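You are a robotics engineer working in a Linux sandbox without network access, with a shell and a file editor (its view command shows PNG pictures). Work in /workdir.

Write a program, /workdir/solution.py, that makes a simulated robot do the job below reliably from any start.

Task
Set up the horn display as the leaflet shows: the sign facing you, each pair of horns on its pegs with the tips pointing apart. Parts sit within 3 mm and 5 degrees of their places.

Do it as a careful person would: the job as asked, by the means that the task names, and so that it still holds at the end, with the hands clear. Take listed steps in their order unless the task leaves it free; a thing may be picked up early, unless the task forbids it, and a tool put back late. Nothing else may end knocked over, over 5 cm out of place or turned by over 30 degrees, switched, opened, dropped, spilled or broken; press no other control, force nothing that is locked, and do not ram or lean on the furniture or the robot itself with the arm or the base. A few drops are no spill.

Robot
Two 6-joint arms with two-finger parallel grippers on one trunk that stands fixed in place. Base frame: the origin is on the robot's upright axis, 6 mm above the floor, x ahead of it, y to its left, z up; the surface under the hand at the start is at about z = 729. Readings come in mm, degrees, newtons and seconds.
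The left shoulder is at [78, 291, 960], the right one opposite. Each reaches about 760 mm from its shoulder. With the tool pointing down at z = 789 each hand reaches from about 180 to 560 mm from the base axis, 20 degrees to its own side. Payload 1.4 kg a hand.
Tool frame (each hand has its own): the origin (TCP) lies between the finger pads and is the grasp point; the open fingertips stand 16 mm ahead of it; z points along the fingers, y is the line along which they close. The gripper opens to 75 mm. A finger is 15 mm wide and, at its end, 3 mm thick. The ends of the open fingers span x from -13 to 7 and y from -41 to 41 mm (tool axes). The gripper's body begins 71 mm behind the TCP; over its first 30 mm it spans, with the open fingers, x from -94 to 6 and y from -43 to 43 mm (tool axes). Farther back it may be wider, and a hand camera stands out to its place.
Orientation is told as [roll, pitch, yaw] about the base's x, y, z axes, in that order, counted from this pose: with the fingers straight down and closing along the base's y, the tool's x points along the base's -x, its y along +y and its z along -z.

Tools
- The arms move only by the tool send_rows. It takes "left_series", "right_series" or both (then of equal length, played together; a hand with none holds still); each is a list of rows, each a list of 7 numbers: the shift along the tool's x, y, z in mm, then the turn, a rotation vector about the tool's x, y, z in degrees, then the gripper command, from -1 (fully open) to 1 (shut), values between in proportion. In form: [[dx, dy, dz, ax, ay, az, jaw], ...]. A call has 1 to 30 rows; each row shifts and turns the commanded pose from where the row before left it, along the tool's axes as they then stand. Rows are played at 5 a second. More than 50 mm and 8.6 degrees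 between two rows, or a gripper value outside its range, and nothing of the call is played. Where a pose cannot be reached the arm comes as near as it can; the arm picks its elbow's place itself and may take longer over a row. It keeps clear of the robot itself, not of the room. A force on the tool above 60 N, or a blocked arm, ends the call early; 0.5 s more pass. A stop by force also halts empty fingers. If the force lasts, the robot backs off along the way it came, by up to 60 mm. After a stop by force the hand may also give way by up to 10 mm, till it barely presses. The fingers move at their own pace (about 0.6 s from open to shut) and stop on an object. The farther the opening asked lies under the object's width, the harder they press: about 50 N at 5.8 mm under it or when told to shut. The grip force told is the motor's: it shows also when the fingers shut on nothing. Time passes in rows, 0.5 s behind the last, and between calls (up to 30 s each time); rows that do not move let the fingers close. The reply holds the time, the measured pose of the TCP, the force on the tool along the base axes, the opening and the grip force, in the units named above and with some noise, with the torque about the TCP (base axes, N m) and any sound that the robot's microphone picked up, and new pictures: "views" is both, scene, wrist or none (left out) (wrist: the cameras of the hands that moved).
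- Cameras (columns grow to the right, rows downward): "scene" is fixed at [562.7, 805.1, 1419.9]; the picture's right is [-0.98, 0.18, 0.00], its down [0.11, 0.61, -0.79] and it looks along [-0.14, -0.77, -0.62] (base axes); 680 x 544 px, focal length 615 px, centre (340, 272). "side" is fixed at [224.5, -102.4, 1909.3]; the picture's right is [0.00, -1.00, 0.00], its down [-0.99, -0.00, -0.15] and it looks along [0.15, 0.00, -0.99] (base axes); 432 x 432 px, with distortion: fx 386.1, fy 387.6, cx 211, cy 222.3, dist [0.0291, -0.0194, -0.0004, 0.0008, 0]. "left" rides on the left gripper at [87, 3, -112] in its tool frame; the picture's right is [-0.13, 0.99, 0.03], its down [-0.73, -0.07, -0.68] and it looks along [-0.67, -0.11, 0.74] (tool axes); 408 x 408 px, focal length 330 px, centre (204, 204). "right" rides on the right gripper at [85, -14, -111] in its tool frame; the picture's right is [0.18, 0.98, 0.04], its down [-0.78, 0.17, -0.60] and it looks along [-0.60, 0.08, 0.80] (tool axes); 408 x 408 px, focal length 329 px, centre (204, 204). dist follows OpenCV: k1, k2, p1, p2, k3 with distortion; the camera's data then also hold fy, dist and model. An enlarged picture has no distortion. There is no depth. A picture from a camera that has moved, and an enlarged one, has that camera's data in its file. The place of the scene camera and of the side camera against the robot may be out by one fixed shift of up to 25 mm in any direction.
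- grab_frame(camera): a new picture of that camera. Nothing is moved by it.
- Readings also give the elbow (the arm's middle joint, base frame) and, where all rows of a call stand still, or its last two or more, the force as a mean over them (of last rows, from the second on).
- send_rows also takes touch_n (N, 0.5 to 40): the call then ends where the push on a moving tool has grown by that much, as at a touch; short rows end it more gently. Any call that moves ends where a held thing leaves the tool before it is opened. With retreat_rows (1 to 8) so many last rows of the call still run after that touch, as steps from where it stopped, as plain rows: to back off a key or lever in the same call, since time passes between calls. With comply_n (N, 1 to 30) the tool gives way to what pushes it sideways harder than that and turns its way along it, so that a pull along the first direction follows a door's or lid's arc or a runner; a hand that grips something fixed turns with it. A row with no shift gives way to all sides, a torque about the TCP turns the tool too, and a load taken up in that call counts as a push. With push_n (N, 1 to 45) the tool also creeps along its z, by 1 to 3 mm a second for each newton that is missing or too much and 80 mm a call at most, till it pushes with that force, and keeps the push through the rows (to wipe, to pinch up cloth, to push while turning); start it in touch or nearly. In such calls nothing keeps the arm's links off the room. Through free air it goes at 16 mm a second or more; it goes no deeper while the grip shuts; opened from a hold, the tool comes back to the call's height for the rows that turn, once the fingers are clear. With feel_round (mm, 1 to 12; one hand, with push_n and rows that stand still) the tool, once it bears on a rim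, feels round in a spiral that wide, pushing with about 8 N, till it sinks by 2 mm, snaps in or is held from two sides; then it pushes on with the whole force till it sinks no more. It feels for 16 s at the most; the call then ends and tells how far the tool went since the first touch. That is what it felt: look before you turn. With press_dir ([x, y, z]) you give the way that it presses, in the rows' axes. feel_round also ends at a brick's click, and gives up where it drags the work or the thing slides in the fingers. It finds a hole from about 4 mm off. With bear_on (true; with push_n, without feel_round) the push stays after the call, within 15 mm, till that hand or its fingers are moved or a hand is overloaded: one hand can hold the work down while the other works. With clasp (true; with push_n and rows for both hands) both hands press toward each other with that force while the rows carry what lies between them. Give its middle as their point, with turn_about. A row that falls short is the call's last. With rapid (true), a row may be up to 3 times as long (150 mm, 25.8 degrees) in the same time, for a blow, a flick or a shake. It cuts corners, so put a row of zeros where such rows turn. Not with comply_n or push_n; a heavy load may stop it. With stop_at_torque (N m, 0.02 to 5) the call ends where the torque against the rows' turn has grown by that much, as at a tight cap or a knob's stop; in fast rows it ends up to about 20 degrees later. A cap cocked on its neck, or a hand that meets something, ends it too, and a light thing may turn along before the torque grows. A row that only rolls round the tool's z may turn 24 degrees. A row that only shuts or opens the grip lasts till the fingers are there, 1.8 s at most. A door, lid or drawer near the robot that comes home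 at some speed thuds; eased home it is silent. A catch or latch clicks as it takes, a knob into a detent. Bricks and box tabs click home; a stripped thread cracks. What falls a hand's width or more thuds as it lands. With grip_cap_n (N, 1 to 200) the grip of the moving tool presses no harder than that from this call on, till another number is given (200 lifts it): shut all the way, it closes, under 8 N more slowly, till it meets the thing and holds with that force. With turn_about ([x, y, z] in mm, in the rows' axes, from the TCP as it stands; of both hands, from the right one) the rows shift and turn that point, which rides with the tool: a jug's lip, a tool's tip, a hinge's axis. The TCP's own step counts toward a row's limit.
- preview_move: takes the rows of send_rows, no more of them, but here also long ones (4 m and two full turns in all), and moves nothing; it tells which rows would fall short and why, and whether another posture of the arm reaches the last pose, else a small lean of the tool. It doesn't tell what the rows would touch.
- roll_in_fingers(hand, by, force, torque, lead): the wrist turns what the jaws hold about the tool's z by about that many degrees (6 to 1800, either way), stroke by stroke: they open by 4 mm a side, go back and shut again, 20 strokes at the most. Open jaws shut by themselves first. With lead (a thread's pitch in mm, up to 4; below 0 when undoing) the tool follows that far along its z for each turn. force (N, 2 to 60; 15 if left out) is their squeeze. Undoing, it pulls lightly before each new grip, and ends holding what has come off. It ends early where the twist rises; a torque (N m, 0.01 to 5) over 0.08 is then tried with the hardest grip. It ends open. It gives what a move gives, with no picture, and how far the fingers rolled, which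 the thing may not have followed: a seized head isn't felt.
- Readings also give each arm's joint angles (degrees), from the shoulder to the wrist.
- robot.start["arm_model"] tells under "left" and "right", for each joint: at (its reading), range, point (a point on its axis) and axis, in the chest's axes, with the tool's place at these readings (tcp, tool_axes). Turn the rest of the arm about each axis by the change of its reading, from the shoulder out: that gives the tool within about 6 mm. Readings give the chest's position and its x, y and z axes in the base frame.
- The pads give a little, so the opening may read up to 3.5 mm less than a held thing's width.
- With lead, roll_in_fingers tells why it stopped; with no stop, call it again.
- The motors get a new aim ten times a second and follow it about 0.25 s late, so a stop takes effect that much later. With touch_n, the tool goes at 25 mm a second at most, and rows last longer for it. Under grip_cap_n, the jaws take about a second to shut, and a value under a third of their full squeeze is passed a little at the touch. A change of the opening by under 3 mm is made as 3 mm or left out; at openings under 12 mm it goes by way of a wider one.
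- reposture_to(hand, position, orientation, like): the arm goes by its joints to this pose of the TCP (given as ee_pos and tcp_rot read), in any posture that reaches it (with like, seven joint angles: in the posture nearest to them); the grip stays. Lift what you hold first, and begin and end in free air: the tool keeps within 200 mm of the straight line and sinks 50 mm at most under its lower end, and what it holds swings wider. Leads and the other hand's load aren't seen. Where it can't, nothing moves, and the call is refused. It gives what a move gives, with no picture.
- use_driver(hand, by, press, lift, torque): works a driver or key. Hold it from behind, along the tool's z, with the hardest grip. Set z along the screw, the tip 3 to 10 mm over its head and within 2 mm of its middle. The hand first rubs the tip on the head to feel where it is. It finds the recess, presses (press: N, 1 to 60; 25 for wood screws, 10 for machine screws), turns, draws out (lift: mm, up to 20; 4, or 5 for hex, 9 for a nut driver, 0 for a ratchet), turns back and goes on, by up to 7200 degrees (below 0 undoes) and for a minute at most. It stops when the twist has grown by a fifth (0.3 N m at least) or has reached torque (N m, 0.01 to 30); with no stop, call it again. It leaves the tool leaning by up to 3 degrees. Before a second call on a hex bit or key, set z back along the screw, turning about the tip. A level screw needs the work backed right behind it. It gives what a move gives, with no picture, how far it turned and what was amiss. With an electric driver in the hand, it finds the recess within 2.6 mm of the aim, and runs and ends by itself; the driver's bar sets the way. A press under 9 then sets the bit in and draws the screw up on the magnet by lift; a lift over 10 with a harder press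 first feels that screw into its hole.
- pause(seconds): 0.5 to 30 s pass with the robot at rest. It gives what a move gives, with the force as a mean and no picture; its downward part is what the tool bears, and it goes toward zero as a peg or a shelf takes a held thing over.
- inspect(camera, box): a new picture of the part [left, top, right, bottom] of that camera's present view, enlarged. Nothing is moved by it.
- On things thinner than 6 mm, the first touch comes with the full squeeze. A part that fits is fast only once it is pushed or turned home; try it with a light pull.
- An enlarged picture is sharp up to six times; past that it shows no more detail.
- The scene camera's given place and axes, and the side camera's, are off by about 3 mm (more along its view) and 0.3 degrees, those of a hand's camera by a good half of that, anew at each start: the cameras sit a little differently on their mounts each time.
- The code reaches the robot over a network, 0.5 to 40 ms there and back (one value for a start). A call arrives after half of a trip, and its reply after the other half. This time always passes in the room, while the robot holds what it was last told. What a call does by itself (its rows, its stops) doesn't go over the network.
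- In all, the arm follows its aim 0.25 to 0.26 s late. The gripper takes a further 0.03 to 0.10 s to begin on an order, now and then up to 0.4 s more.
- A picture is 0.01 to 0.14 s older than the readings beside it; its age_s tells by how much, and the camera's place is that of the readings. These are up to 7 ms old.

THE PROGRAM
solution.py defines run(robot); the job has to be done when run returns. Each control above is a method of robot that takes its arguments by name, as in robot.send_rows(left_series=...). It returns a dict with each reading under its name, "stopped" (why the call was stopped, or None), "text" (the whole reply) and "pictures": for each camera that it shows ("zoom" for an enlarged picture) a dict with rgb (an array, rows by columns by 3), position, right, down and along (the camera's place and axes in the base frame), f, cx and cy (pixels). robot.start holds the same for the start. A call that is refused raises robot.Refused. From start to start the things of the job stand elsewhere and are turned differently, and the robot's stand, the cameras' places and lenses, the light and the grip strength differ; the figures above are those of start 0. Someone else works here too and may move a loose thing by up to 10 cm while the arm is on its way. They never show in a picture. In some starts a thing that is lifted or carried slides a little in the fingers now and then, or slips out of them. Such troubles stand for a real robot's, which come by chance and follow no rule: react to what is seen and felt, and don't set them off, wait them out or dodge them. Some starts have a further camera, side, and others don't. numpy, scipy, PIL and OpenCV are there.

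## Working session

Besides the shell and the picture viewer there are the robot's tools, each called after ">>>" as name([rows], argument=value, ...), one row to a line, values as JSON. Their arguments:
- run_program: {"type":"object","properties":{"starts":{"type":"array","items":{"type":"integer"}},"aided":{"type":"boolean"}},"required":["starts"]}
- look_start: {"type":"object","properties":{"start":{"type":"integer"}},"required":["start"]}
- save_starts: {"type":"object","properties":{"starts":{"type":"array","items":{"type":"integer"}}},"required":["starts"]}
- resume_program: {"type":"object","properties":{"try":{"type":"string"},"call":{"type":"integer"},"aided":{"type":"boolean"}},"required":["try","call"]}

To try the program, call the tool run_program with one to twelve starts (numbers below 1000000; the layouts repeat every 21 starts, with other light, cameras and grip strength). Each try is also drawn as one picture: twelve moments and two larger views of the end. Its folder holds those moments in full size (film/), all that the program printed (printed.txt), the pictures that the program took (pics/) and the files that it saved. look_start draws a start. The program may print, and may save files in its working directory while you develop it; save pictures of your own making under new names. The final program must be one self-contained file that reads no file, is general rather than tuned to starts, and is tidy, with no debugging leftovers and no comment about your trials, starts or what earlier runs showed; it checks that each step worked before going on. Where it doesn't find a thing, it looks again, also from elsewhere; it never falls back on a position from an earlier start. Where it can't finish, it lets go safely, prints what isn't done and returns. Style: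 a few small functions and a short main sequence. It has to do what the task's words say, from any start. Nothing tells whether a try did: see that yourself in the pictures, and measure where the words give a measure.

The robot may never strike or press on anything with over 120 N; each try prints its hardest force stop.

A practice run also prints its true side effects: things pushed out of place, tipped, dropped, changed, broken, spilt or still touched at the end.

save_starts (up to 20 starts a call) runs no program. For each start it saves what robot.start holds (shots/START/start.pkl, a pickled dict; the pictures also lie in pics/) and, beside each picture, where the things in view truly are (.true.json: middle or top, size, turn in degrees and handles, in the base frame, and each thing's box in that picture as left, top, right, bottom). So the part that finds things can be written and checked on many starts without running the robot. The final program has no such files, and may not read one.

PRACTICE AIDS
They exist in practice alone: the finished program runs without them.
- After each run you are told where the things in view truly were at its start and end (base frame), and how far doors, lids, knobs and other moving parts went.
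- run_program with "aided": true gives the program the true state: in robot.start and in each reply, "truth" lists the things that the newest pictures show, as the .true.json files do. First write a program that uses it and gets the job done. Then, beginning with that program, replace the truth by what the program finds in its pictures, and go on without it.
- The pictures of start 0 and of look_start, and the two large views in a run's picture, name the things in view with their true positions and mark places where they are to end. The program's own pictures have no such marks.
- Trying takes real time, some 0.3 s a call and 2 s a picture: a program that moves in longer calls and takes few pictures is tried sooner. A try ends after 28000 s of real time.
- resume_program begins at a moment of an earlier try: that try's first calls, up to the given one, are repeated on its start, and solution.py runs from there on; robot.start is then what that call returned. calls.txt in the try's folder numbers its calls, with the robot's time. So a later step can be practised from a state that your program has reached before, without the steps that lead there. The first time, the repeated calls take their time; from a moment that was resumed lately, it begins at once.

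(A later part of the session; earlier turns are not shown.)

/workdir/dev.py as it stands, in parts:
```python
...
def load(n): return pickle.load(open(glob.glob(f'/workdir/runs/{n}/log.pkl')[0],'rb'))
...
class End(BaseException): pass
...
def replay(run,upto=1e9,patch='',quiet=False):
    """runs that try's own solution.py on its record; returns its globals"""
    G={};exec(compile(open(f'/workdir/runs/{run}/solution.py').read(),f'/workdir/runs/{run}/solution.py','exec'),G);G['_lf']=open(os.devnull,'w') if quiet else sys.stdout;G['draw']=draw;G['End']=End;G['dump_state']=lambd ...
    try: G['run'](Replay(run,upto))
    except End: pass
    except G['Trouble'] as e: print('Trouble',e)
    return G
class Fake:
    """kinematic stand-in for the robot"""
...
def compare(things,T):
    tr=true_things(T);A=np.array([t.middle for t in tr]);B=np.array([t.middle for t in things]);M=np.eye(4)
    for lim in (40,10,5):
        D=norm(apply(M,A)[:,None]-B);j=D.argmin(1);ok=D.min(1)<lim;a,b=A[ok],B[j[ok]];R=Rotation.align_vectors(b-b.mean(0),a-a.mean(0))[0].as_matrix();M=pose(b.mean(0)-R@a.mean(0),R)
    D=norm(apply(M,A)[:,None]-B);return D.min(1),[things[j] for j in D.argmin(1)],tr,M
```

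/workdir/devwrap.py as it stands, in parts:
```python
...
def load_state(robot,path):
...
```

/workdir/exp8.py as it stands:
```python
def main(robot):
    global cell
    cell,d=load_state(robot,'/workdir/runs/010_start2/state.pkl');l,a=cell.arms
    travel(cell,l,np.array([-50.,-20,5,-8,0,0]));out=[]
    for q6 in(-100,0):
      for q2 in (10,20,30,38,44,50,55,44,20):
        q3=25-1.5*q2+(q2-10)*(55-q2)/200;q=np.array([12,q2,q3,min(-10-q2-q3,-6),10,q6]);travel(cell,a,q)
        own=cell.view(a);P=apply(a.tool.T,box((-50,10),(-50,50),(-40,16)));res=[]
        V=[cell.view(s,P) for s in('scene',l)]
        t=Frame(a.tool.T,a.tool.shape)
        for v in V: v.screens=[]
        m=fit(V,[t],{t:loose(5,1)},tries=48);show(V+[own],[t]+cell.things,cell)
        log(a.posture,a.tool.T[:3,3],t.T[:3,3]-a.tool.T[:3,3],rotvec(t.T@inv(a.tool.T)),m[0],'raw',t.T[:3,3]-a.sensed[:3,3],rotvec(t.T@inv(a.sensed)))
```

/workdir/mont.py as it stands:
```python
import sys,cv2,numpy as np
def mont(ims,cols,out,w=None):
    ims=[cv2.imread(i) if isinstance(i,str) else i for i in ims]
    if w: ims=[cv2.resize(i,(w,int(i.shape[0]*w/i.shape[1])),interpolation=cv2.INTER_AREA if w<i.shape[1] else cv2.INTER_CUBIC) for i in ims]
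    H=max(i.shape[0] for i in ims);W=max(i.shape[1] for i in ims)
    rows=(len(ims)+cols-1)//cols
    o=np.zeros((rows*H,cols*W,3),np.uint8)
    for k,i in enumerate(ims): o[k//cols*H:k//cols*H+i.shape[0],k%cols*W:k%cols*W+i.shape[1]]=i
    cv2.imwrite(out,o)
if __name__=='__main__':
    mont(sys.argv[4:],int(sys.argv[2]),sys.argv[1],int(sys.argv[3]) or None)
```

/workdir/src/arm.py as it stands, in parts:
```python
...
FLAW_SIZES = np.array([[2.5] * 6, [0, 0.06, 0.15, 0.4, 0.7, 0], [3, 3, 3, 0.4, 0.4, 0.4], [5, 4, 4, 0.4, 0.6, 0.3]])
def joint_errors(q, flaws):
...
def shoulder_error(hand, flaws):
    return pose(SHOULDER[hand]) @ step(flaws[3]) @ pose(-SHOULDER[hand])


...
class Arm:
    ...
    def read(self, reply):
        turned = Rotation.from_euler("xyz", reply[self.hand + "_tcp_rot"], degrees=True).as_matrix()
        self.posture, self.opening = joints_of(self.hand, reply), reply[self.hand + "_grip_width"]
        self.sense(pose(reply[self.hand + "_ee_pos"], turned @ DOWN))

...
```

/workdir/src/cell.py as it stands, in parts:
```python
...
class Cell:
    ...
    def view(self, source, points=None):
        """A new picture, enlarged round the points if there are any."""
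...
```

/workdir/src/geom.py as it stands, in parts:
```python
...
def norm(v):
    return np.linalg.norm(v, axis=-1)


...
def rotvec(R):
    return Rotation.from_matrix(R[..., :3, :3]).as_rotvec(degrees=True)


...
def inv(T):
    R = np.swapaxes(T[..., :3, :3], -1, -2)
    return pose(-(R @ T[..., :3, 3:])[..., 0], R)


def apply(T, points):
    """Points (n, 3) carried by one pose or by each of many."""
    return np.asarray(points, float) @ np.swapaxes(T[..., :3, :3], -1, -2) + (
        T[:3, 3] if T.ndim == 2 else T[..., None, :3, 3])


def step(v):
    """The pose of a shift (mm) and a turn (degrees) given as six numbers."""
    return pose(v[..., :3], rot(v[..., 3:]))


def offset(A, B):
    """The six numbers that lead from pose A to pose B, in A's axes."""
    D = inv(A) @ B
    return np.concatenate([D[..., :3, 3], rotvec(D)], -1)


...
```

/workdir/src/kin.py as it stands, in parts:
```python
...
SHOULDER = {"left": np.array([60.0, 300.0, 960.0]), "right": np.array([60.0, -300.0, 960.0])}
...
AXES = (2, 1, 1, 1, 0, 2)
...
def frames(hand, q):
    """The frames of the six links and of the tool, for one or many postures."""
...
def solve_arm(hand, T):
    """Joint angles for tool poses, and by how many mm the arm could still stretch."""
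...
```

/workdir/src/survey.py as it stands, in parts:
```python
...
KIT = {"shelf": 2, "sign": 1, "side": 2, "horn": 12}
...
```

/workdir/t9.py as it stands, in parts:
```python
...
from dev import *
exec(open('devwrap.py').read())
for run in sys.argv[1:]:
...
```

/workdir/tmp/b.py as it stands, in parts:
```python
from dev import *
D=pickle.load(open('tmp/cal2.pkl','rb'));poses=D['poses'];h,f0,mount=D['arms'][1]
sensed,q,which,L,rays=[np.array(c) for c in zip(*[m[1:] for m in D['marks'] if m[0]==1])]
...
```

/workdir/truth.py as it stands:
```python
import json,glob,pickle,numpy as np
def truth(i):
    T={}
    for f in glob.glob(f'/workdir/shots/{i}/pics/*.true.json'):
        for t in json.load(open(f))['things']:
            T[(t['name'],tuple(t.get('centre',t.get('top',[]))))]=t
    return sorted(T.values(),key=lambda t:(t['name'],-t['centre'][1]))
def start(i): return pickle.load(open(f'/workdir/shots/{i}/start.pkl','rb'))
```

```bash
cd /workdir && cat runs/015_start2/log.txt
```

```text
[5] [ 12.3   9.3  10.4 -29.8   9.7 -99.9] [ 382.6 -170.6  964.4] [0.2 4.6 0.6] [-0.   0.6 -0.2] [  0.8 248. ] raw [-15.5 -12.   -3.3] [ 0.1  5.8 -2.4]
[9] [  12.4   19.    -2.1  -27.6   10.  -100.3] [ 428.5 -161.2  966.4] [-0.1  3.2 -0.2] [ 0.   0.7 -0.1] [  0.8 248. ] raw [-15.2 -15.3  -4.2] [ 0.1  5.9 -2.3]
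[13] [  12.1   29.1  -16.6  -23.1   10.  -100.1] [ 471.3 -155.6  966.9] [-0.8  4.1 -0.7] [0.  0.9 0.1] [  0.8 248. ] raw [-15.5 -16.   -4.6] [ 0.1  6.1 -2.1]
[17] [  12.3   37.3  -28.6  -19.2   10.  -100.2] [ 500.7 -149.2  963.2] [-1.3  2.3 -0.9] [-0.2  0.9 -0. ] [  0.8 248. ] raw [-15.5 -19.1  -4.7] [-0.1  6.2 -2.3]
[21] [  12.3   42.8  -37.2  -16.2   10.  -100.1] [ 518.5 -146.   960.4] [-5.   1.3 -1.4] [-0.2  1.1 -0.2] [  0.8 248. ] raw [-18.8 -20.8  -5.2] [-0.1  6.4 -2.5]
[25] [  12.3   48.6  -46.7  -12.5   10.  -100.1] [ 534.1 -143.   957.3] [-8.6 -1.3 -0.6] [-0.   0.5 -1. ] [  0.7 248. ] raw [-22.1 -24.   -4.5] [ 0.1  5.9 -3.2]
[29] [  12.3   53.5  -54.9   -9.3   10.  -100. ] [ 545.7 -141.1  954.7] [-10.6   1.9   3.4] [-0.1  0.3 -0.8] [  0.6 248. ] raw [-23.8 -21.2  -0.5] [ 0.   5.6 -3. ]
[33] [  12.2   43.4  -37.9  -15.5   10.  -100.2] [ 518.4 -146.6  958.9] [-4.7 -0.5 -2.5] [-0.1  1.4 -0.5] [  0.7 248. ] raw [-18.6 -22.5  -6.2] [-0.   6.7 -2.7]
[37] [  12.5   19.6   -2.6  -26.9    9.9 -100.6] [ 428.  -160.7  965. ] [ 0.4  2.7 -1.3] [-0.2  1.  -0.1] [  0.8 248. ] raw [-14.7 -15.8  -5. ] [-0.1  6.2 -2.4]
[41] [ 12.5   9.5  10.7 -30.4  10.   -0.6] [ 341.6 -217.2  950.7] [-0.5  2.3  0.6] [ 0.3 -0.1  0.4] [  0.7 196. ] raw [-18.2 -11.1   0.9] [ 0.2  5.3 -1.8]
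[45] [ 12.2  19.1  -2.2 -27.5  10.   -0.4] [ 387.1 -210.3  953.9] [-0.7  3.6  1. ] [ 0.5 -0.3 -0. ] [  0.7 200. ] raw [-18.1 -11.6   1.4] [ 0.5  5.2 -2.2]
[49] [ 12.1  29.2 -16.7 -23.1  10.1  -0.3] [ 429.8 -204.   954.6] [-1.5  4.1  1.1] [ 0.6 -0.2  0. ] [  0.6 203. ] raw [-18.4 -12.8   1.5] [ 0.5  5.4 -2.1]
[53] [ 12.2  36.9 -28.2 -19.2  10.1  -0.3] [ 457.6 -198.7  952.1] [-2.1  3.8  0.4] [ 1.   0.1 -0. ] [  0.7 204. ] raw [-18.6 -14.2   1. ] [ 1.   5.7 -2.1]
[57] [ 12.3  42.4 -37.  -16.1  10.1  -0.1] [ 476. -195.  950.] [-6.1  2.1  0.2] [ 1.1  0.4 -0.3] [  0.7 195. ] raw [-22.2 -16.6   0.7] [ 1.   6.  -2.4]
[61] [ 12.3  48.  -46.  -12.6  10.1  -0. ] [ 491.  -192.3  946.7] [-8.6 -0.5  1.6] [-0.6  0.2  0.5] [  0.6 184. ] raw [-24.5 -19.8   2.2] [-0.7  5.8 -1.6]
[65] [ 12.3  52.7 -53.6  -9.7  10.1  -0. ] [ 501.9 -190.3  942.3] [-11.7  -3.    1.3] [-0.9  0.5  0.5] [  0.7 178. ] raw [-27.3 -22.7   1.9] [-1.   6.1 -1.7]
[69] [ 12.2  43.2 -37.7 -15.4  10.1  -0.3] [ 475.8 -195.2  947.7] [-6.  -0.5 -1.1] [ 1.   0.7 -0.7] [  0.7 188. ] raw [-22.1 -19.2  -0.3] [ 0.9  6.3 -2.8]
[73] [ 12.5  19.8  -3.3 -26.5  10.1  -0.6] [ 386.9 -208.9  954.9] [-0.5  2.7  0.7] [ 0.6 -0.1 -0.5] [  0.7 199. ] raw [-17.7 -12.6   1.3] [ 0.5  5.4 -2.6]
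```

```bash
cd /workdir && cat > tmp/a.py <<'E'
from dev import *
exec(open('devwrap.py').read())
out={}
for i in (0,1,2):
  c0,d=load_state(Fake(i),f'runs/010_start{i}/state.pkl');M=compare([t for t in c0.things if t.kind in KIT],truth(i))[3]
  G=replay('010_start%d'%i,quiet=True,patch='''
_rf=refine
def refine(cell,s):
    global SS;SS=s;_rf(cell,s)
def find_leaflet(*a): raise End()
''')
  c=G['cell'];out[i]=[]
  for s in sorted(G['SS'],key=lambda s:(s.arm.hand,s.posture[2])):
    if c.base not in s.marks: continue
    P=np.vstack([apply(t.T,m[0]*c.scale) for t,m in s.marks.items()]);R=np.vstack([m[1] for m in s.marks.values()]);C=s.view.camera.world
    def f(x): v=apply(inv(C@step(x)),P);return (v-R*norm(v)[:,None]).ravel()
    r=optimize.least_squares(f,np.zeros(6));T=inv(M)@C@step(r.x)@inv(s.arm.mount);out[i].append((s.arm.hand,s.posture,s.sensed,T))
    print(i,s.arm.hand[0],s.posture.round().astype(int),T[:3,3]-s.sensed[:3,3],rotvec(T@inv(s.sensed)),'dq',solve_arm(s.arm.hand,T)[0]-solve_arm(s.arm.hand,s.sensed)[0],'%.1f'%(r.fun.std()))
pickle.dump(out,open('tmp/raw.pkl','wb'))
E
python - < tmp/a.py | sed 's/  */ /g'
```

```text
0 l [ -24 42 -48 -25 5 -107] [ 0.1 -0.1 -13.1] [ 4. 2.7 -0.7] dq [-0.6 5.4 -8. 6.6 2.1 -1.3] 0.1
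0 l [-17 34 -32 -18 -7 -10] [ 0. 0.7 -6.8] [ 3.5 2.7 -1.5] dq [-0.9 4.7 -6.4 5.5 2.4 -1.2] 0.1
0 l [-51 38 -32 -32 23 -55] [ 4.8 3.6 -7.5] [ 5.4 0.9 -1.1] dq [ 0. 4.2 -5.3 5. 2. -2.4] 0.2
0 l [-18 31 -29 -29 -18 -76] [ -1.2 -2.4 -10. ] [ 3.7 2.3 -0.9] dq [-1.2 3.8 -5. 4.9 2.6 -1. ] 0.3
0 l [-46 28 -18 -30 0 71] [ 4. 8.4 -12.5] [ 5.1 0.7 -1.3] dq [ 0.1 3.7 -4.4 4.8 2.5 -2.3] 0.1
0 l [-70 26 -18 -42 48 -99] [ 7.4 0.4 -10. ] [ 6. -0.5 -0.6] dq [ 0.6 2.1 -0.7 1.3 1.5 -3.7] 0.1
0 l [ -39 29 -12 -58 2 -105] [ 4.1 2.8 -16. ] [ 4.8 1.6 -0.4] dq [-0. 3.6 -3.9 4.6 1.9 -2. ] 0.1
0 l [-30 16 -8 -16 -4 -17] [ 3.2 5.5 -3.3] [ 3.9 2.1 -1.8] dq [-0.2 3.6 -3.8 4. 2.2 -1.8] 0.2
0 l [-22 23 -7 -48 -45 111] [ 6.4 -3.1 -16.4] [ 3.9 1.9 -0.3] dq [-0.5 4.1 -5.2 5.7 2.6 -1.8] 0.2
0 l [ 2 9 2 -16 -10 -25] [-1.2 -2.4 -1.8] [ 2.2 3.1 -1.8] dq [-1.8 2.6 -2.5 2.9 2.2 -0.2] 0.2
0 l [ -48 15 12 -71 18 -110] [ 6.5 3.8 -15. ] [ 4.8 1.2 -0.4] dq [ 0.6 2.8 -2. 2.8 1. -2.5] 0.3
0 l [-15 -2 26 -53 -47 80] [ 5.9 -2.4 -14.5] [ 3.4 2. -0.4] dq [-0.8 3.6 -2.7 2.9 2.6 -1.3] 0.3
0 r [ 40 45 -40 -9 -30 104] [-2.9 3.1 -4.2] [ 0.9 -0.2 0.9] dq [ 0.3 -1.9 4. -3.1 0.6 0.6] 0.1
0 r [ 4 36 -33 -12 12 98] [ 1.5 3.3 -1. ] [ 0.5 -1.3 1.2] dq [ 0.2 -1.3 2.5 -2.4 0.6 1. ] 0.3
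0 r [ 25 36 -32 -12 -3 -42] [ 0.3 2.4 -1.3] [ 1. -0.9 1.2] dq [ 0.1 -1.1 2.2 -2.3 0.7 1.1] 0.1
0 r [ -9 42 -31 -12 40 -105] [-2.8 -0.3 -1. ] [ 0.5 -2.4 0.9] dq [-0.3 -1.8 3.9 -3.3 0.9 1.5] 0.1
0 r [ -24 39 -24 -20 35 -104] [-0.8 -2.1 -0.2] [-0.1 -1.9 1.1] dq [-0.5 -0.4 1.3 -1.6 0.8 1.8] 0.1
0 r [ -1 28 -17 -15 23 -9] [ 1.7 0.6 -1.4] [ 0.5 -1.8 1.1] dq [-0. -0.9 1.7 -2.1 0.7 1.2] 0.1
0 r [ -16 9 8 -30 46 -104] [-2.2 -0.9 0.3] [-0.1 -2.3 0.9] dq [-0.5 -0.8 1.5 -1.7 0.9 1.7] 0.1
0 r [ 19 2 9 -32 -7 47] [-0. 3.8 -0.7] [ 0.7 -1.2 1.3] dq [ 0.4 -1.2 1.6 -1.9 0.6 0.8] 0.1
0 r [-13 -6 11 -10 -2 -44] [ 0.7 -1.7 -1.1] [ 0.7 -1.7 1.2] dq [-1. -1.1 1.3 -1.7 1.3 2.1] 0.1
0 r [ 32 -6 17 -14 -15 -30] [-0.4 3.9 -1.8] [ 1.2 -0.7 1.1] dq [ 0.5 -0.9 1. -1.5 0.7 0.6] 0.2
0 r [ 38 4 20 -49 -31 94] [-1.8 3.9 -0.9] [ 0.7 -0.4 1.2] dq [ 0.4 -0.8 1.2 -1.5 0.6 0.7] 0.1
0 r [-28 6 22 -21 37 -71] [-1.4 -1.7 -0.2] [-0.3 -2.5 0.5] dq [-0.7 -1.1 1.4 -1.7 0.7 1.6] 0.1
1 l [-26 37 -40 -14 -1 -73] [-5.3 -3.5 2.4] [-2.7 -2.1 2.1] dq [-0.3 -4.7 7.6 -6. -0.7 2.7] 0.3
1 l [-43 27 -37 -12 -4 96] [-3.6 -6. 5.3] [-2.9 -1. 1.6] dq [-0.7 -3.2 5. -4.6 -0.4 2.8] 0.3
1 l [-21 36 -33 -15 -26 53] [-0.8 -1.9 3.1] [-1.4 -1.3 2.2] dq [-0. -3.5 5.5 -4.9 -0.3 2.7] 0.3
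1 l [ -9 36 -28 -22 -46 91] [-1.8 3.8 3.7] [-1.1 -1. 1.4] dq [ 0.6 -2.9 4.6 -3.9 -0.8 1.5] 0.1
1 l [-51 21 -26 -10 6 51] [-7.8 -9.4 0.7] [-3.2 -1.3 1.6] dq [-1.5 -3.1 4.7 -4.6 -0.1 3.2] 0.2
1 l [ -55 33 -19 -42 36 -112] [-7.3 -0.2 1.6] [-4.5 -0.8 1.5] dq [-0.6 -2.4 3.8 -3.5 -0.7 3.4] 0.2
1 l [ -26 25 -6 -48 20 -111] [-5.2 -0.7 5.2] [-2.9 -2.1 1.3] dq [-0.2 -2.6 3.4 -3.2 -0.7 2.2] 0.2
1 l [-10 16 7 -30 -32 89] [-1.3 4.3 4.3] [-1.8 -1.6 1.8] dq [ 1.1 -2.8 3.5 -3.2 -1.4 1. ] 0.3
1 l [-34 3 13 -25 2 26] [-2.8 -6.9 0.3] [-2.6 -2. 2.5] dq [-0.8 -2.6 2.8 -3.1 -0.4 3.4] 0.2
1 l [-45 10 14 -58 24 -78] [-8.3 -2.8 1.5] [-4.4 -1.2 1.3] dq [-0.8 -2.6 3.3 -3.4 -0.6 3.3] 0.3
1 l [-28 -18 32 -42 -3 -9] [-4. -3.8 3.3] [-3. -1.9 1.6] dq [-0.4 -3.3 2.4 -2.3 -0.6 2.6] 0.3
1 r [ 10 43 -42 -14 -12 92] [-0.4 0. -4. ] [-1.5 2.1 -0.8] dq [ 0.4 3.6 -5.5 4.4 -1.3 -1. ] 0.1
1 r [ 33 36 -39 -13 4 -81] [ 1.4 -4.2 -8.3] [-2.6 1.8 -0.8] dq [-0.1 3. -3.9 3.8 -1.3 -0.5] 0.1
1 r [ 40 31 -27 -14 -10 -30] [ 0.8 -4.4 -3.1] [-3. 0.9 -0.5] dq [ 0.2 2.4 -3. 3.3 -1.8 -0.4] 0.2
1 r [ 22 27 -22 -16 9 -1] [ 0.1 -2.4 -2.7] [-2.3 2. -0.9] dq [ 0.2 2.6 -3.3 3.3 -1.5 -0.9] 0.2
1 r [ 56 34 -21 -10 -43 33] [ 4.3 -2.7 -0.6] [-2.5 -0.3 -0.5] dq [-0.3 1.9 -1.7 1.8 -1.6 -0.3] 0.1
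1 r [ 4 37 -20 -34 40 -110] [ 4.1 -0.6 -9.5] [-1.2 3.4 -0.5] dq [ 0.1 3.4 -4.9 4.8 -1.1 -0.4] 0.2
1 r [ 11 25 -20 -28 7 108] [-0.3 -0.7 -5.7] [-1.5 2.3 -0.9] dq [ 0.5 2.5 -3.3 3.3 -1.4 -0.9] 0.2
1 r [ 6 27 -16 -21 38 -45] [ 0.4 -1.8 -5.3] [-1.5 2.7 -0.6] dq [ 0.1 1.9 -2.3 2.8 -1.3 -0.5] 0.2
1 r [ 43 21 -3 -10 -26 38] [ 2.8 -2.2 -0.5] [-2.5 -0. -0.4] dq [ 0. 1.8 -1.2 1.5 -1.7 -0.8] 0.2
1 r [ 46 17 6 -50 -36 101] [ 2.5 -3.1 -6.6] [-2. 1. -0.4] dq [-0.4 1.6 -0.9 1.4 -0.6 0.3] 0.2
1 r [ 23 5 11 -36 -6 37] [-1.8 -1.4 -3.7] [-2. 1.5 -0.8] dq [ 0.6 1.6 -1.1 1.7 -1.7 -0.9] 0.2
1 r [ 37 2 14 -26 -4 -73] [ 0.5 -5.9 -4.8] [-2.7 1.1 -0.5] dq [-0.1 1.6 -1. 1.9 -1.5 -0.1] 0.2
2 l [-25 50 -44 -24 -50 86] [-3.3 -4.3 -6.1] [ 0.7 -3.1 -1.5] dq [-0.9 -0.8 2. -2.3 1.7 -1.8] 0.3
2 l [-44 39 -37 -27 -15 81] [-1.5 -3.9 -5.8] [ 1.3 -2.5 -2.2] dq [-1. 0.6 -0.3 -0.6 1.9 -2.2] 0.1
2 l [-65 38 -34 -22 21 -34] [ 2. -6.5 -1.7] [ 1.7 -1.2 -2. ] dq [-0.7 1.9 -2.2 0.6 1.3 -2. ] 0.3
2 l [-32 35 -30 -19 -22 -27] [ 3.1 -3.7 -3. ] [ 1. -2.1 -2.1] dq [-0.9 0.5 -0.4 -0.7 1.5 -1.8] 0.3
2 l [-53 30 -25 -31 -7 50] [-0.2 -4.5 -5.9] [ 1.4 -2.3 -2.1] dq [-1.1 1.1 -0.9 -0.3 2. -2.1] 0.2
2 l [-57 27 -19 -17 3 93] [-2.2 -4.3 -5. ] [ 1.2 -1.8 -2.7] dq [-1.3 1. -0.6 -0.4 1.9 -1.8] 0.2
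2 l [-59 26 -17 -12 7 12] [ 0.4 -6.5 -3.7] [ 0.8 -1.4 -2.7] dq [-1.3 1.1 -0.7 -0.6 1.5 -1.5] 0.2
2 l [-44 26 -17 -25 11 22] [ 1.5 -2.8 -1.4] [ 1.6 -1.4 -2.2] dq [-1. 0.5 -0.3 -0.5 1.7 -1.8] 0.1
2 l [-38 16 -13 -31 -4 -95] [ 0.6 -5.8 0.3] [ 1.5 -1.7 -1.9] dq [-1.1 0.3 0.1 -0.7 1.5 -1.8] 0.2
2 l [ -69 27 -11 -42 37 -100] [-2.1 -7.4 -2.3] [ 2.2 -1.2 -1.9] dq [-0.8 1.2 -0.6 -0.3 1.2 -2.2] 0.2
2 l [-42 22 -2 -45 18 -91] [-0.7 -7.7 1.6] [ 2. -1. -2.1] dq [-1.2 0.6 -0.6 0. 1.6 -1.8] 0.1
2 l [-11 10 4 -15 -11 -67] [ 2.6 -2.7 0.3] [ 0.7 -1.6 -2.6] dq [-1. -0.6 0.6 -1.1 0.9 -1.7] 0.2
2 l [ -59 4 28 -73 22 -100] [-1.7 -6.9 1.1] [ 2.3 -1.7 -1.6] dq [-1.2 1. -0.7 -0.1 1.7 -2.3] 0.2
2 r [ 20 36 -28 -14 -12 105] [ -0.7 -10.1 -13. ] [-0.7 5.1 -0.4] dq [-1.5 4.7 -5.6 5.8 1.1 1.1] 0.3
2 r [-25 24 -21 -9 7 62] [ 2.9 9.2 -7.1] [3.8 4.6 0. ] dq [ 0.8 5.9 -7. 6.7 1.4 -0.8] 0.4
2 r [ 29 21 -10 -15 -4 -74] [ 2.3 -14.6 -4.1] [-1.3 5.1 -0. ] dq [-2.7 3.9 -4.4 5.4 1.3 2.6] 0.1
2 r [ 21 18 -4 -16 -8 14] [ 0.9 -8.2 -3.1] [-0.6 5.4 -0. ] dq [-1.8 4.5 -4.7 5.2 1.3 1.8] 0.1
2 r [-16 14 2 -20 44 -98] [ 7.2 1.5 -6.5] [ 2.4 4.9 -0.3] dq [ 0.3 4.5 -4.1 4.3 1. -0.9] 0.1
2 r [-37 10 19 -9 52 -27] [14.4 5.9 4.3] [ 3.8 3.4 -0.1] dq [ 2.3 3.7 -3.4 2.1 1.9 -3.2] 0.1
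2 r [ 52 8 22 -44 -48 104] [ 12.2 -14.8 -13.2] [-3.4 4.1 0.2] dq [-3.7 1.5 0. 0. 1.9 5.1] 0.0
2 r [ -8 -9 22 -41 11 110] [ 0.7 1.8 -17.6] [ 1.7 5.4 -0.1] dq [-0.1 4.7 -2.8 3.6 0.9 -0.4] 0.1
2 r [-39 -10 32 -15 32 -53] [ 9. 8. -1.2] [ 4.4 3.3 -0.2] dq [ 2.3 4.2 -1.5 1.1 1.8 -2.7] 0.1
2 r [ 66 -24 46 -34 -54 44] [ 11. -18.6 -9.3] [-4.2 2.9 -0.3] dq [-6.3 -1.4 2.9 -4. 1.9 9.4] 0.1
```

```bash
cd /workdir && cat > tmp/a.py <<'E'
from dev import *
exec(open('devwrap.py').read())
out=pickle.load(open('tmp/raw.pkl','rb'))
c0,d=load_state(Fake(2),f'runs/010_start2/state.pkl');M=compare([t for t in c0.things if t.kind in KIT],truth(2))[3]
G=replay('015_start2',quiet=True,patch='''
R=[]
def show(V,T,cell): a=cell.arms[1];R.append(('right',a.posture,a.sensed,T[0].T))
''')
R=[(h,q,s,inv(M)@T) for h,q,s,T in G['R']]+[('right',q,se,inv(M)@W@inv(T)) for i,se,q,T,W,k in pickle.load(open('tmp/cal2.pkl','rb'))['gauge'][:10]]
pickle.dump(R,open('tmp/raw2.pkl','wb'))
for h,q,s,T in R[:7]+R[9:16]+R[18:]: print(q.round().astype(int),T[:3,3]-s[:3,3],'dq',solve_arm(h,T)[0]-solve_arm(h,s)[0])
E
python - < tmp/a.py | sed 's/  */ /g'
```

```text
calls 73 real 1 cpu 1 MB 125
[ 12 9 10 -30 10 -100] [ 0.5 -3.1 -7.1] dq [-1.1 5. -4.8 5.7 1.4 0.7]
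[ 12 19 -2 -28 10 -100] [ 0.5 -4.7 -8. ] dq [-1.3 5.3 -5.9 6.7 1.6 1. ]
[ 12 29 -17 -23 10 -100] [-0.1 -3.9 -8.5] dq [-1. 6. -8. 8.1 1.5 0.9]
[ 12 37 -29 -19 10 -100] [-0.3 -5.9 -8.6] dq [ -1.1 7.1 -10.5 9.7 1.4 0.9]
[ 12 43 -37 -16 10 -100] [-3.7 -7. -9.2] dq [ -1.1 7.2 -11.2 10.5 1.4 0.7]
[ 12 49 -47 -12 10 -100] [-7. -9.8 -8.4] dq [-1.4 5.5 -8.7 9. 1.4 0.1]
[ 12 54 -55 -9 10 -100] [-8.9 -6.7 -4.4] dq [ -0.9 9.4 -17.7 13.8 1.2 -0.2]
[ 12 10 11 -30 10 -1] [-0.4 -3.7 -3. ] dq [-1.3 4.8 -4.7 5.4 1.6 1.5]
[ 12 19 -2 -28 10 0] [-0.5 -2.6 -2.6] dq [-1.1 4.7 -5.6 6.1 1.8 0.8]
[ 12 29 -17 -23 10 0] [-1.2 -2.2 -2.5] dq [-0.9 5.3 -7.3 7.3 1.8 0.7]
[ 12 37 -28 -19 10 0] [-1.6 -2.6 -3. ] dq [-1.1 6.4 -9.5 8.7 2.3 0.8]
[ 12 42 -37 -16 10 0] [-5.3 -4.5 -3.3] dq [ -1.2 6.5 -10.2 9.5 2.4 0.7]
[ 12 48 -46 -13 10 0] [-7.6 -7.2 -1.9] dq [ -0.8 8.4 -14.8 12.5 0.7 1.3]
[ 12 53 -54 -10 10 0] [-10.3 -9.8 -2.2] dq [ -1. 12.1 -22.6 17. 0.5 1.4]
[ 18 50 -36 -39 35 60] [ -4.3 -12.8 -11.5] dq [-1.5 5.6 -8.9 9.8 1.3 0.9]
[ 18 53 -39 -39 35 61] [ -5.8 -13.7 -11.7] dq [-1.4 5.4 -8.8 9.9 1. 0.6]
[ 0 46 -34 -16 -17 -95] [-8. -3.3 -6.9] dq [-0.7 5.2 -7.9 8.1 0.9 0.1]
[ 0 50 -38 -15 -17 -95] [-9.8 -3.6 -6.5] dq [-0.8 4.9 -7.6 8. 1. 0.1]
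[ 22 34 1 -43 4 62] [-0.8 -9.3 -6.9] dq [-1.4 4.5 -5.9 6.9 0.8 1.2]
[ 22 37 -1 -44 4 63] [-1.4 -7.5 -6.6] dq [-1.1 4.5 -6.2 7.1 0.8 1.1]
[ 10 35 -11 -35 18 74] [-2.9 -4.1 -7.9] dq [-0.7 5.3 -7.4 7.9 0.8 0.7]
[ 9 38 -13 -35 18 74] [-3.2 -3. -7.6] dq [-0.6 5.3 -7.7 8.1 0.7 0.5]
[ 4 47 -44 -12 22 -100] [-7.1 -9. -8.9] dq [-1.3 4.2 -5.8 7.3 1. 0.3]
[ 4 52 -52 -9 23 -100] [ -9.1 -11.2 -10. ] dq [-1.5 3.6 -4.7 6.8 1. 0.2]
```

```bash
cd /workdir && cat > tmp/b.py <<'E'
from dev import *
out=pickle.load(open('tmp/raw.pkl','rb'));R2=pickle.load(open('tmp/raw2.pkl','rb'))
def ana(h,q,s,L0,p):
    a=np.radians(q);pitch=a[:,1:4].sum(-1);bend=a[:,2]+1.331;line=a[:,1]+bend*.49;c,sn=np.cos,np.sin
    o=s[0]*c(a[:,0])+s[1]*sn(a[:,0]);ac=-s[0]*sn(a[:,0])+s[1]*c(a[:,0]);d=516*c(bend/2);sw=ac/(20+d*sn(line)-74*sn(pitch))
    d6=-sw*c(pitch)/c(a[:,4]);dp=d6*sn(a[:,4]);o=o+74*dp*c(pitch);up=s[2]-74*dp*sn(pitch)
    st=o*sn(line)+up*c(line);nod=(o*c(line)-up*sn(line))/d;lev=258*sn(bend/2);db=-st/lev*np.minimum(1,abs(lev/L0))**p
    return np.degrees(np.stack([sw,nod-db*.49,db,dp-nod-db*.51,sw*sn(pitch),d6],-1))
def svd(h,q,s,L0,p):
    F=frames(h,q);ax=np.stack([F[j][:,:3,AXES[j]] for j in range(6)],1);P=np.stack([F[-1][:,:3,3]-F[j][:,:3,3] for j in range(6)],1)/1000
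    J=np.concatenate([np.cross(ax,P),ax],2).transpose(0,2,1);U,S,V=np.linalg.svd(J);g=np.minimum(1,S/(L0/1250))**p/S
    return np.degrees(np.einsum('nji,nj->ni',V,g*(np.r_[s/1000,0,0,0]@U)))
def run(R,sig,fn,it,fix=None,verbose=False):
    h=R[0][0];q=np.array([solve_arm(h,r[2])[0] for r in R]);T=np.array([r[3] for r in R])
    def f(x):
        fl=x[:24].reshape(4,6)*FLAW_SIZES*np.array([1,1,1,.5])[:,None];L=fix or (80+20*x[27],2+x[28]);t=q
        for k in range(it): t=q+joint_errors(t,fl)+fn(h,t,x[24:27]*25,*L)
        e=offset(T,shoulder_error(h,fl)@frames(h,t)[-1]@step(fl[2]));f.e=e;f.fl=fl;f.L=L
        return np.r_[x,(e/sig).ravel()]
    r=optimize.least_squares(f,np.zeros(29));f(r.x)
    print(h,fn.__name__,it,'cost %.1f'%r.cost,'rms',np.sqrt((f.e**2).mean(0)),'s',r.x[24:27]*25,np.array(f.L),f.fl[0],f.fl[1].round(2).tolist(),f.fl[2],f.fl[3])
    if verbose: print(f.e)
A=[r for r in out[2] if r[0]=='right']
sig=np.array([[1.5]*3+[.3]*3]*len(A)+[[1.5]*3+[1]*3]*18+[[1]*3+[.3]*3]*10)
for fn in (ana,svd):
    for it in (1,6): run(A+R2,sig,fn,it)
run(A+R2,sig,ana,6,(1,2))
for i in out:
    for h in SHOULDER:
        A=[r for r in out[i] if r[0]==h]
        for fix in((1,2),(80,2)): run(A,np.array([1.5]*3+[.3]*3),ana,6,fix)
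E
python - < tmp/b.py | sed 's/  */ /g'
```

```text
right ana 1 cost 142.4 rms [2. 1.5 1.9 0.6 0.3 0.4] s [ 20.3 -2.8 -10.9] [109.6 2.4] [-0.4 -0.3 -0.2 5.9 1. -0. ] [0.0, -0.0, 0.01, 0.42, 0.26, 0.0] [-1.2 0.7 -0.9 -0. 0.1 -0. ] [ 2.1 1.9 2. 0.1 -0.2 -0. ]
right ana 6 cost 150.3 rms [2. 1.4 2. 0.6 0.3 0.4] s [17.5 -3.8 -9. ] [100.6 2.8] [-0.4 -0.4 0.1 5.7 0.9 -0. ] [0.0, 0.0, 0.0, 0.45, 0.24, 0.0] [-1. 0.7 -0.2 0. 0.1 -0. ] [ 4.3 2.3 0.7 0.2 -0.1 -0. ]
right svd 1 cost 157.8 rms [2.2 1.6 1.9 0.5 0.3 0.4] s [ 25.2 -0.9 -10.5] [105.1 1. ] [-0.5 -0.3 -0.6 6.3 1. 0. ] [-0.0, 0.01, 0.01, 0.52, 0.28, 0.0] [-1.2 0.7 -0.9 0. 0.1 -0. ] [-2.8 0.1 0.4 0.1 -0.2 -0. ]
right svd 6 cost 163.6 rms [2.1 1.5 2.1 0.6 0.3 0.4] s [ 17.8 -3.6 -10. ] [97.9 2.8] [-0.4 -0.5 -0. 6. 1. 0. ] [-0.0, 0.01, -0.02, 0.49, 0.29, 0.0] [-1. 0.7 -0.4 0. 0.1 -0. ] [ 4.2 2.1 0.3 0.2 -0.1 -0. ]
right ana 6 cost 232.0 rms [2.6 2.4 2.1 0.5 0.2 0.4] s [ 12.6 -5. -11.6] [1 2] [-0.4 -0.1 -2.2 7.9 1. -0. ] [0.0, 0.03, -0.06, 0.83, 0.4, 0.0] [-1.1 0.4 1.5 0. 0.1 -0. ] [ 4.7 2.4 -3.3 0.1 -0. 0. ]
left ana 6 cost 12.8 rms [1.1 0.8 0.4 0.1 0.1 0.1] s [10.9 -4.1 -5.9] [1 2] [-0.5 0.1 -0.5 4.1 2. -1.4] [-0.0, 0.04, 0.01, 0.2, 0.19, -0.0] [-1.5 -0.8 0.8 -0.1 -0.2 0. ] [ 1.9 -0.6 0.7 0.2 -0.3 -0. ]
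left ana 6 cost 13.0 rms [1. 0.8 0.5 0.1 0.1 0.1] s [11.7 -3.9 -4.6] [80 2] [-0.6 -0. 0. 3.5 2. -1.3] [0.0, 0.03, 0.05, 0.1, 0.24, 0.0] [-0.9 -0.6 0. -0.1 -0.2 0. ] [ 2.7 -0.8 1.1 0.2 -0.4 -0. ]
right ana 6 cost 4.7 rms [0.4 0.6 0.3 0.1 0.1 0.1] s [-5.3 -0.9 -0.6] [1 2] [-0. -0.2 -0.2 -1.4 0.8 1.1] [0.0, 0.03, 0.03, 0.05, 0.13, -0.0] [-1.2 0.4 1.4 -0.1 0. -0. ] [-0.1 -0. -0. 0. -0.1 -0. ]
right ana 6 cost 4.7 rms [0.4 0.6 0.3 0.1 0.1 0.1] s [-5.3 -0.9 -0.6] [80 2] [-0. -0.2 -0.2 -1.4 0.8 1.1] [0.0, 0.03, 0.03, 0.05, 0.13, -0.0] [-1.2 0.4 1.4 -0.1 0. -0. ] [-0.1 -0. -0. 0. -0.1 -0. ]
left ana 6 cost 16.9 rms [1. 0.8 0.9 0.2 0.2 0.3] s [-12.2 4.4 -2.3] [1 2] [ 0.2 0. -0.2 -2.7 -1. 2.2] [0.0, 0.01, -0.01, -0.04, -0.03, 0.0] [-0.1 -0.6 -0.9 -0. -0.2 -0. ] [ 0.2 0.1 -0.1 0.1 -0.1 0. ]
left ana 6 cost 16.9 rms [1. 0.8 0.9 0.2 0.2 0.3] s [-12.2 4.4 -2.3] [80 2] [ 0.2 0. -0.2 -2.7 -1. 2.2] [0.0, 0.01, -0.01, -0.04, -0.03, 0.0] [-0.1 -0.6 -0.9 -0. -0.2 -0. ] [ 0.2 0.1 -0.1 0.1 -0.1 0. ]
right ana 6 cost 13.0 rms [0.5 1.1 0.8 0.2 0.1 0.2] s [ 9. 1.2 -3.5] [1 2] [ 0.3 0. 0.3 2.1 -1. -0.9] [0.0, 0.03, -0.01, 0.28, 0.08, -0.0] [-0.3 -0.1 -1.9 0.2 -0. 0. ] [-0.2 0.1 -0.1 -0.2 -0.3 0. ]
right ana 6 cost 13.3 rms [0.6 1.1 0.8 0.2 0.1 0.2] s [ 9. 1.1 -3.1] [80 2] [ 0.3 -0. 0.5 1.8 -1. -0.9] [0.0, 0.03, 0.0, 0.28, 0.11, -0.0] [-0.1 -0.3 -2.4 0.2 -0. 0. ] [ 0.4 0.1 0.1 -0.2 -0.3 0. ]
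left ana 6 cost 9.9 rms [0.6 0.8 0.6 0.1 0.1 0.1] s [-4.3 -4.5 0.2] [1 2] [ 0. 0.6 -0.3 -0.7 0.8 -2.7] [-0.0, 0.02, 0.03, 0.25, 0.19, 0.0] [-0.2 0.3 0.2 -0.1 -0.2 0.1] [ 0.1 -0.1 0. 0.2 -0.5 0. ]
left ana 6 cost 9.9 rms [0.6 0.8 0.6 0.1 0.1 0.1] s [-4.4 -4.5 0.3] [80 2] [ 0. 0.6 -0.3 -0.8 0.8 -2.7] [0.0, 0.02, 0.03, 0.25, 0.18, -0.0] [-0.2 0.3 0.2 -0.1 -0.2 0.1] [ 0.1 -0.1 0. 0.2 -0.4 0. ]
right ana 6 cost 18.3 rms [0.9 1.1 1.2 0.2 0.2 0.2] s [18.3 -3.8 -1.6] [1 2] [-0.1 -0.4 0.7 4.5 0.9 -0.1] [-0.0, 0.04, 0.04, 0.32, 0.14, 0.0] [-1.3 0.9 2.9 -0.1 0.1 -0. ] [ 2.3 -0.2 0.3 0.3 -0.1 -0. ]
right ana 6 cost 18.3 rms [0.9 1.1 1.2 0.2 0.2 0.2] s [18.3 -3.8 -1.6] [80 2] [-0.1 -0.4 0.7 4.5 0.9 -0.1] [-0.0, 0.04, 0.04, 0.32, 0.14, 0.0] [-1.3 0.9 2.9 -0.1 0.1 -0. ] [ 2.3 -0.2 0.3 0.3 -0.1 -0. ]
```

```bash
cd /workdir && wc -l src/*.py && cat build.sh && ls
```

```text
  165 src/act.py
  113 src/arm.py
  144 src/calib.py
  154 src/cell.py
   67 src/geom.py
   55 src/hand.py
   11 src/head.py
   50 src/kin.py
   19 src/main.py
  179 src/plan.py
  246 src/shapes.py
  228 src/survey.py
  238 src/vision.py
 1669 total
#!/bin/bash
# build.sh EXP.py : development build; build.sh alone : final build
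cd /workdir
F=""; for m in head geom kin shapes vision hand arm cell calib survey plan act main; do [ -f src/$m.py ] && F="$F src/$m.py"; done
if [ -z "$1" ]; then cat $F > solution.py; else (echo "import os;os.environ.update(OPENBLAS_NUM_THREADS=str(1))"; cat $F; echo "_run=globals().get('run')"; cat devwrap.py "$@") > solution.py; fi
python -m py_compile solution.py && wc -l solution.py
__pycache__
build.sh
dev.py
devwrap.py
dm.py
exp1.py
exp2.py
exp3.py
exp4.py
exp5.py
exp6.py
exp7.py
exp8.py
explib.py
lag.py
mont.py
pics
runs
shots
solution.py
src
start0
state44.pkl
t1.py
t2.py
t3.py
t4.py
t5.py
t6.py
t7.py
t8.py
t9.py
tmp
truth.py
```

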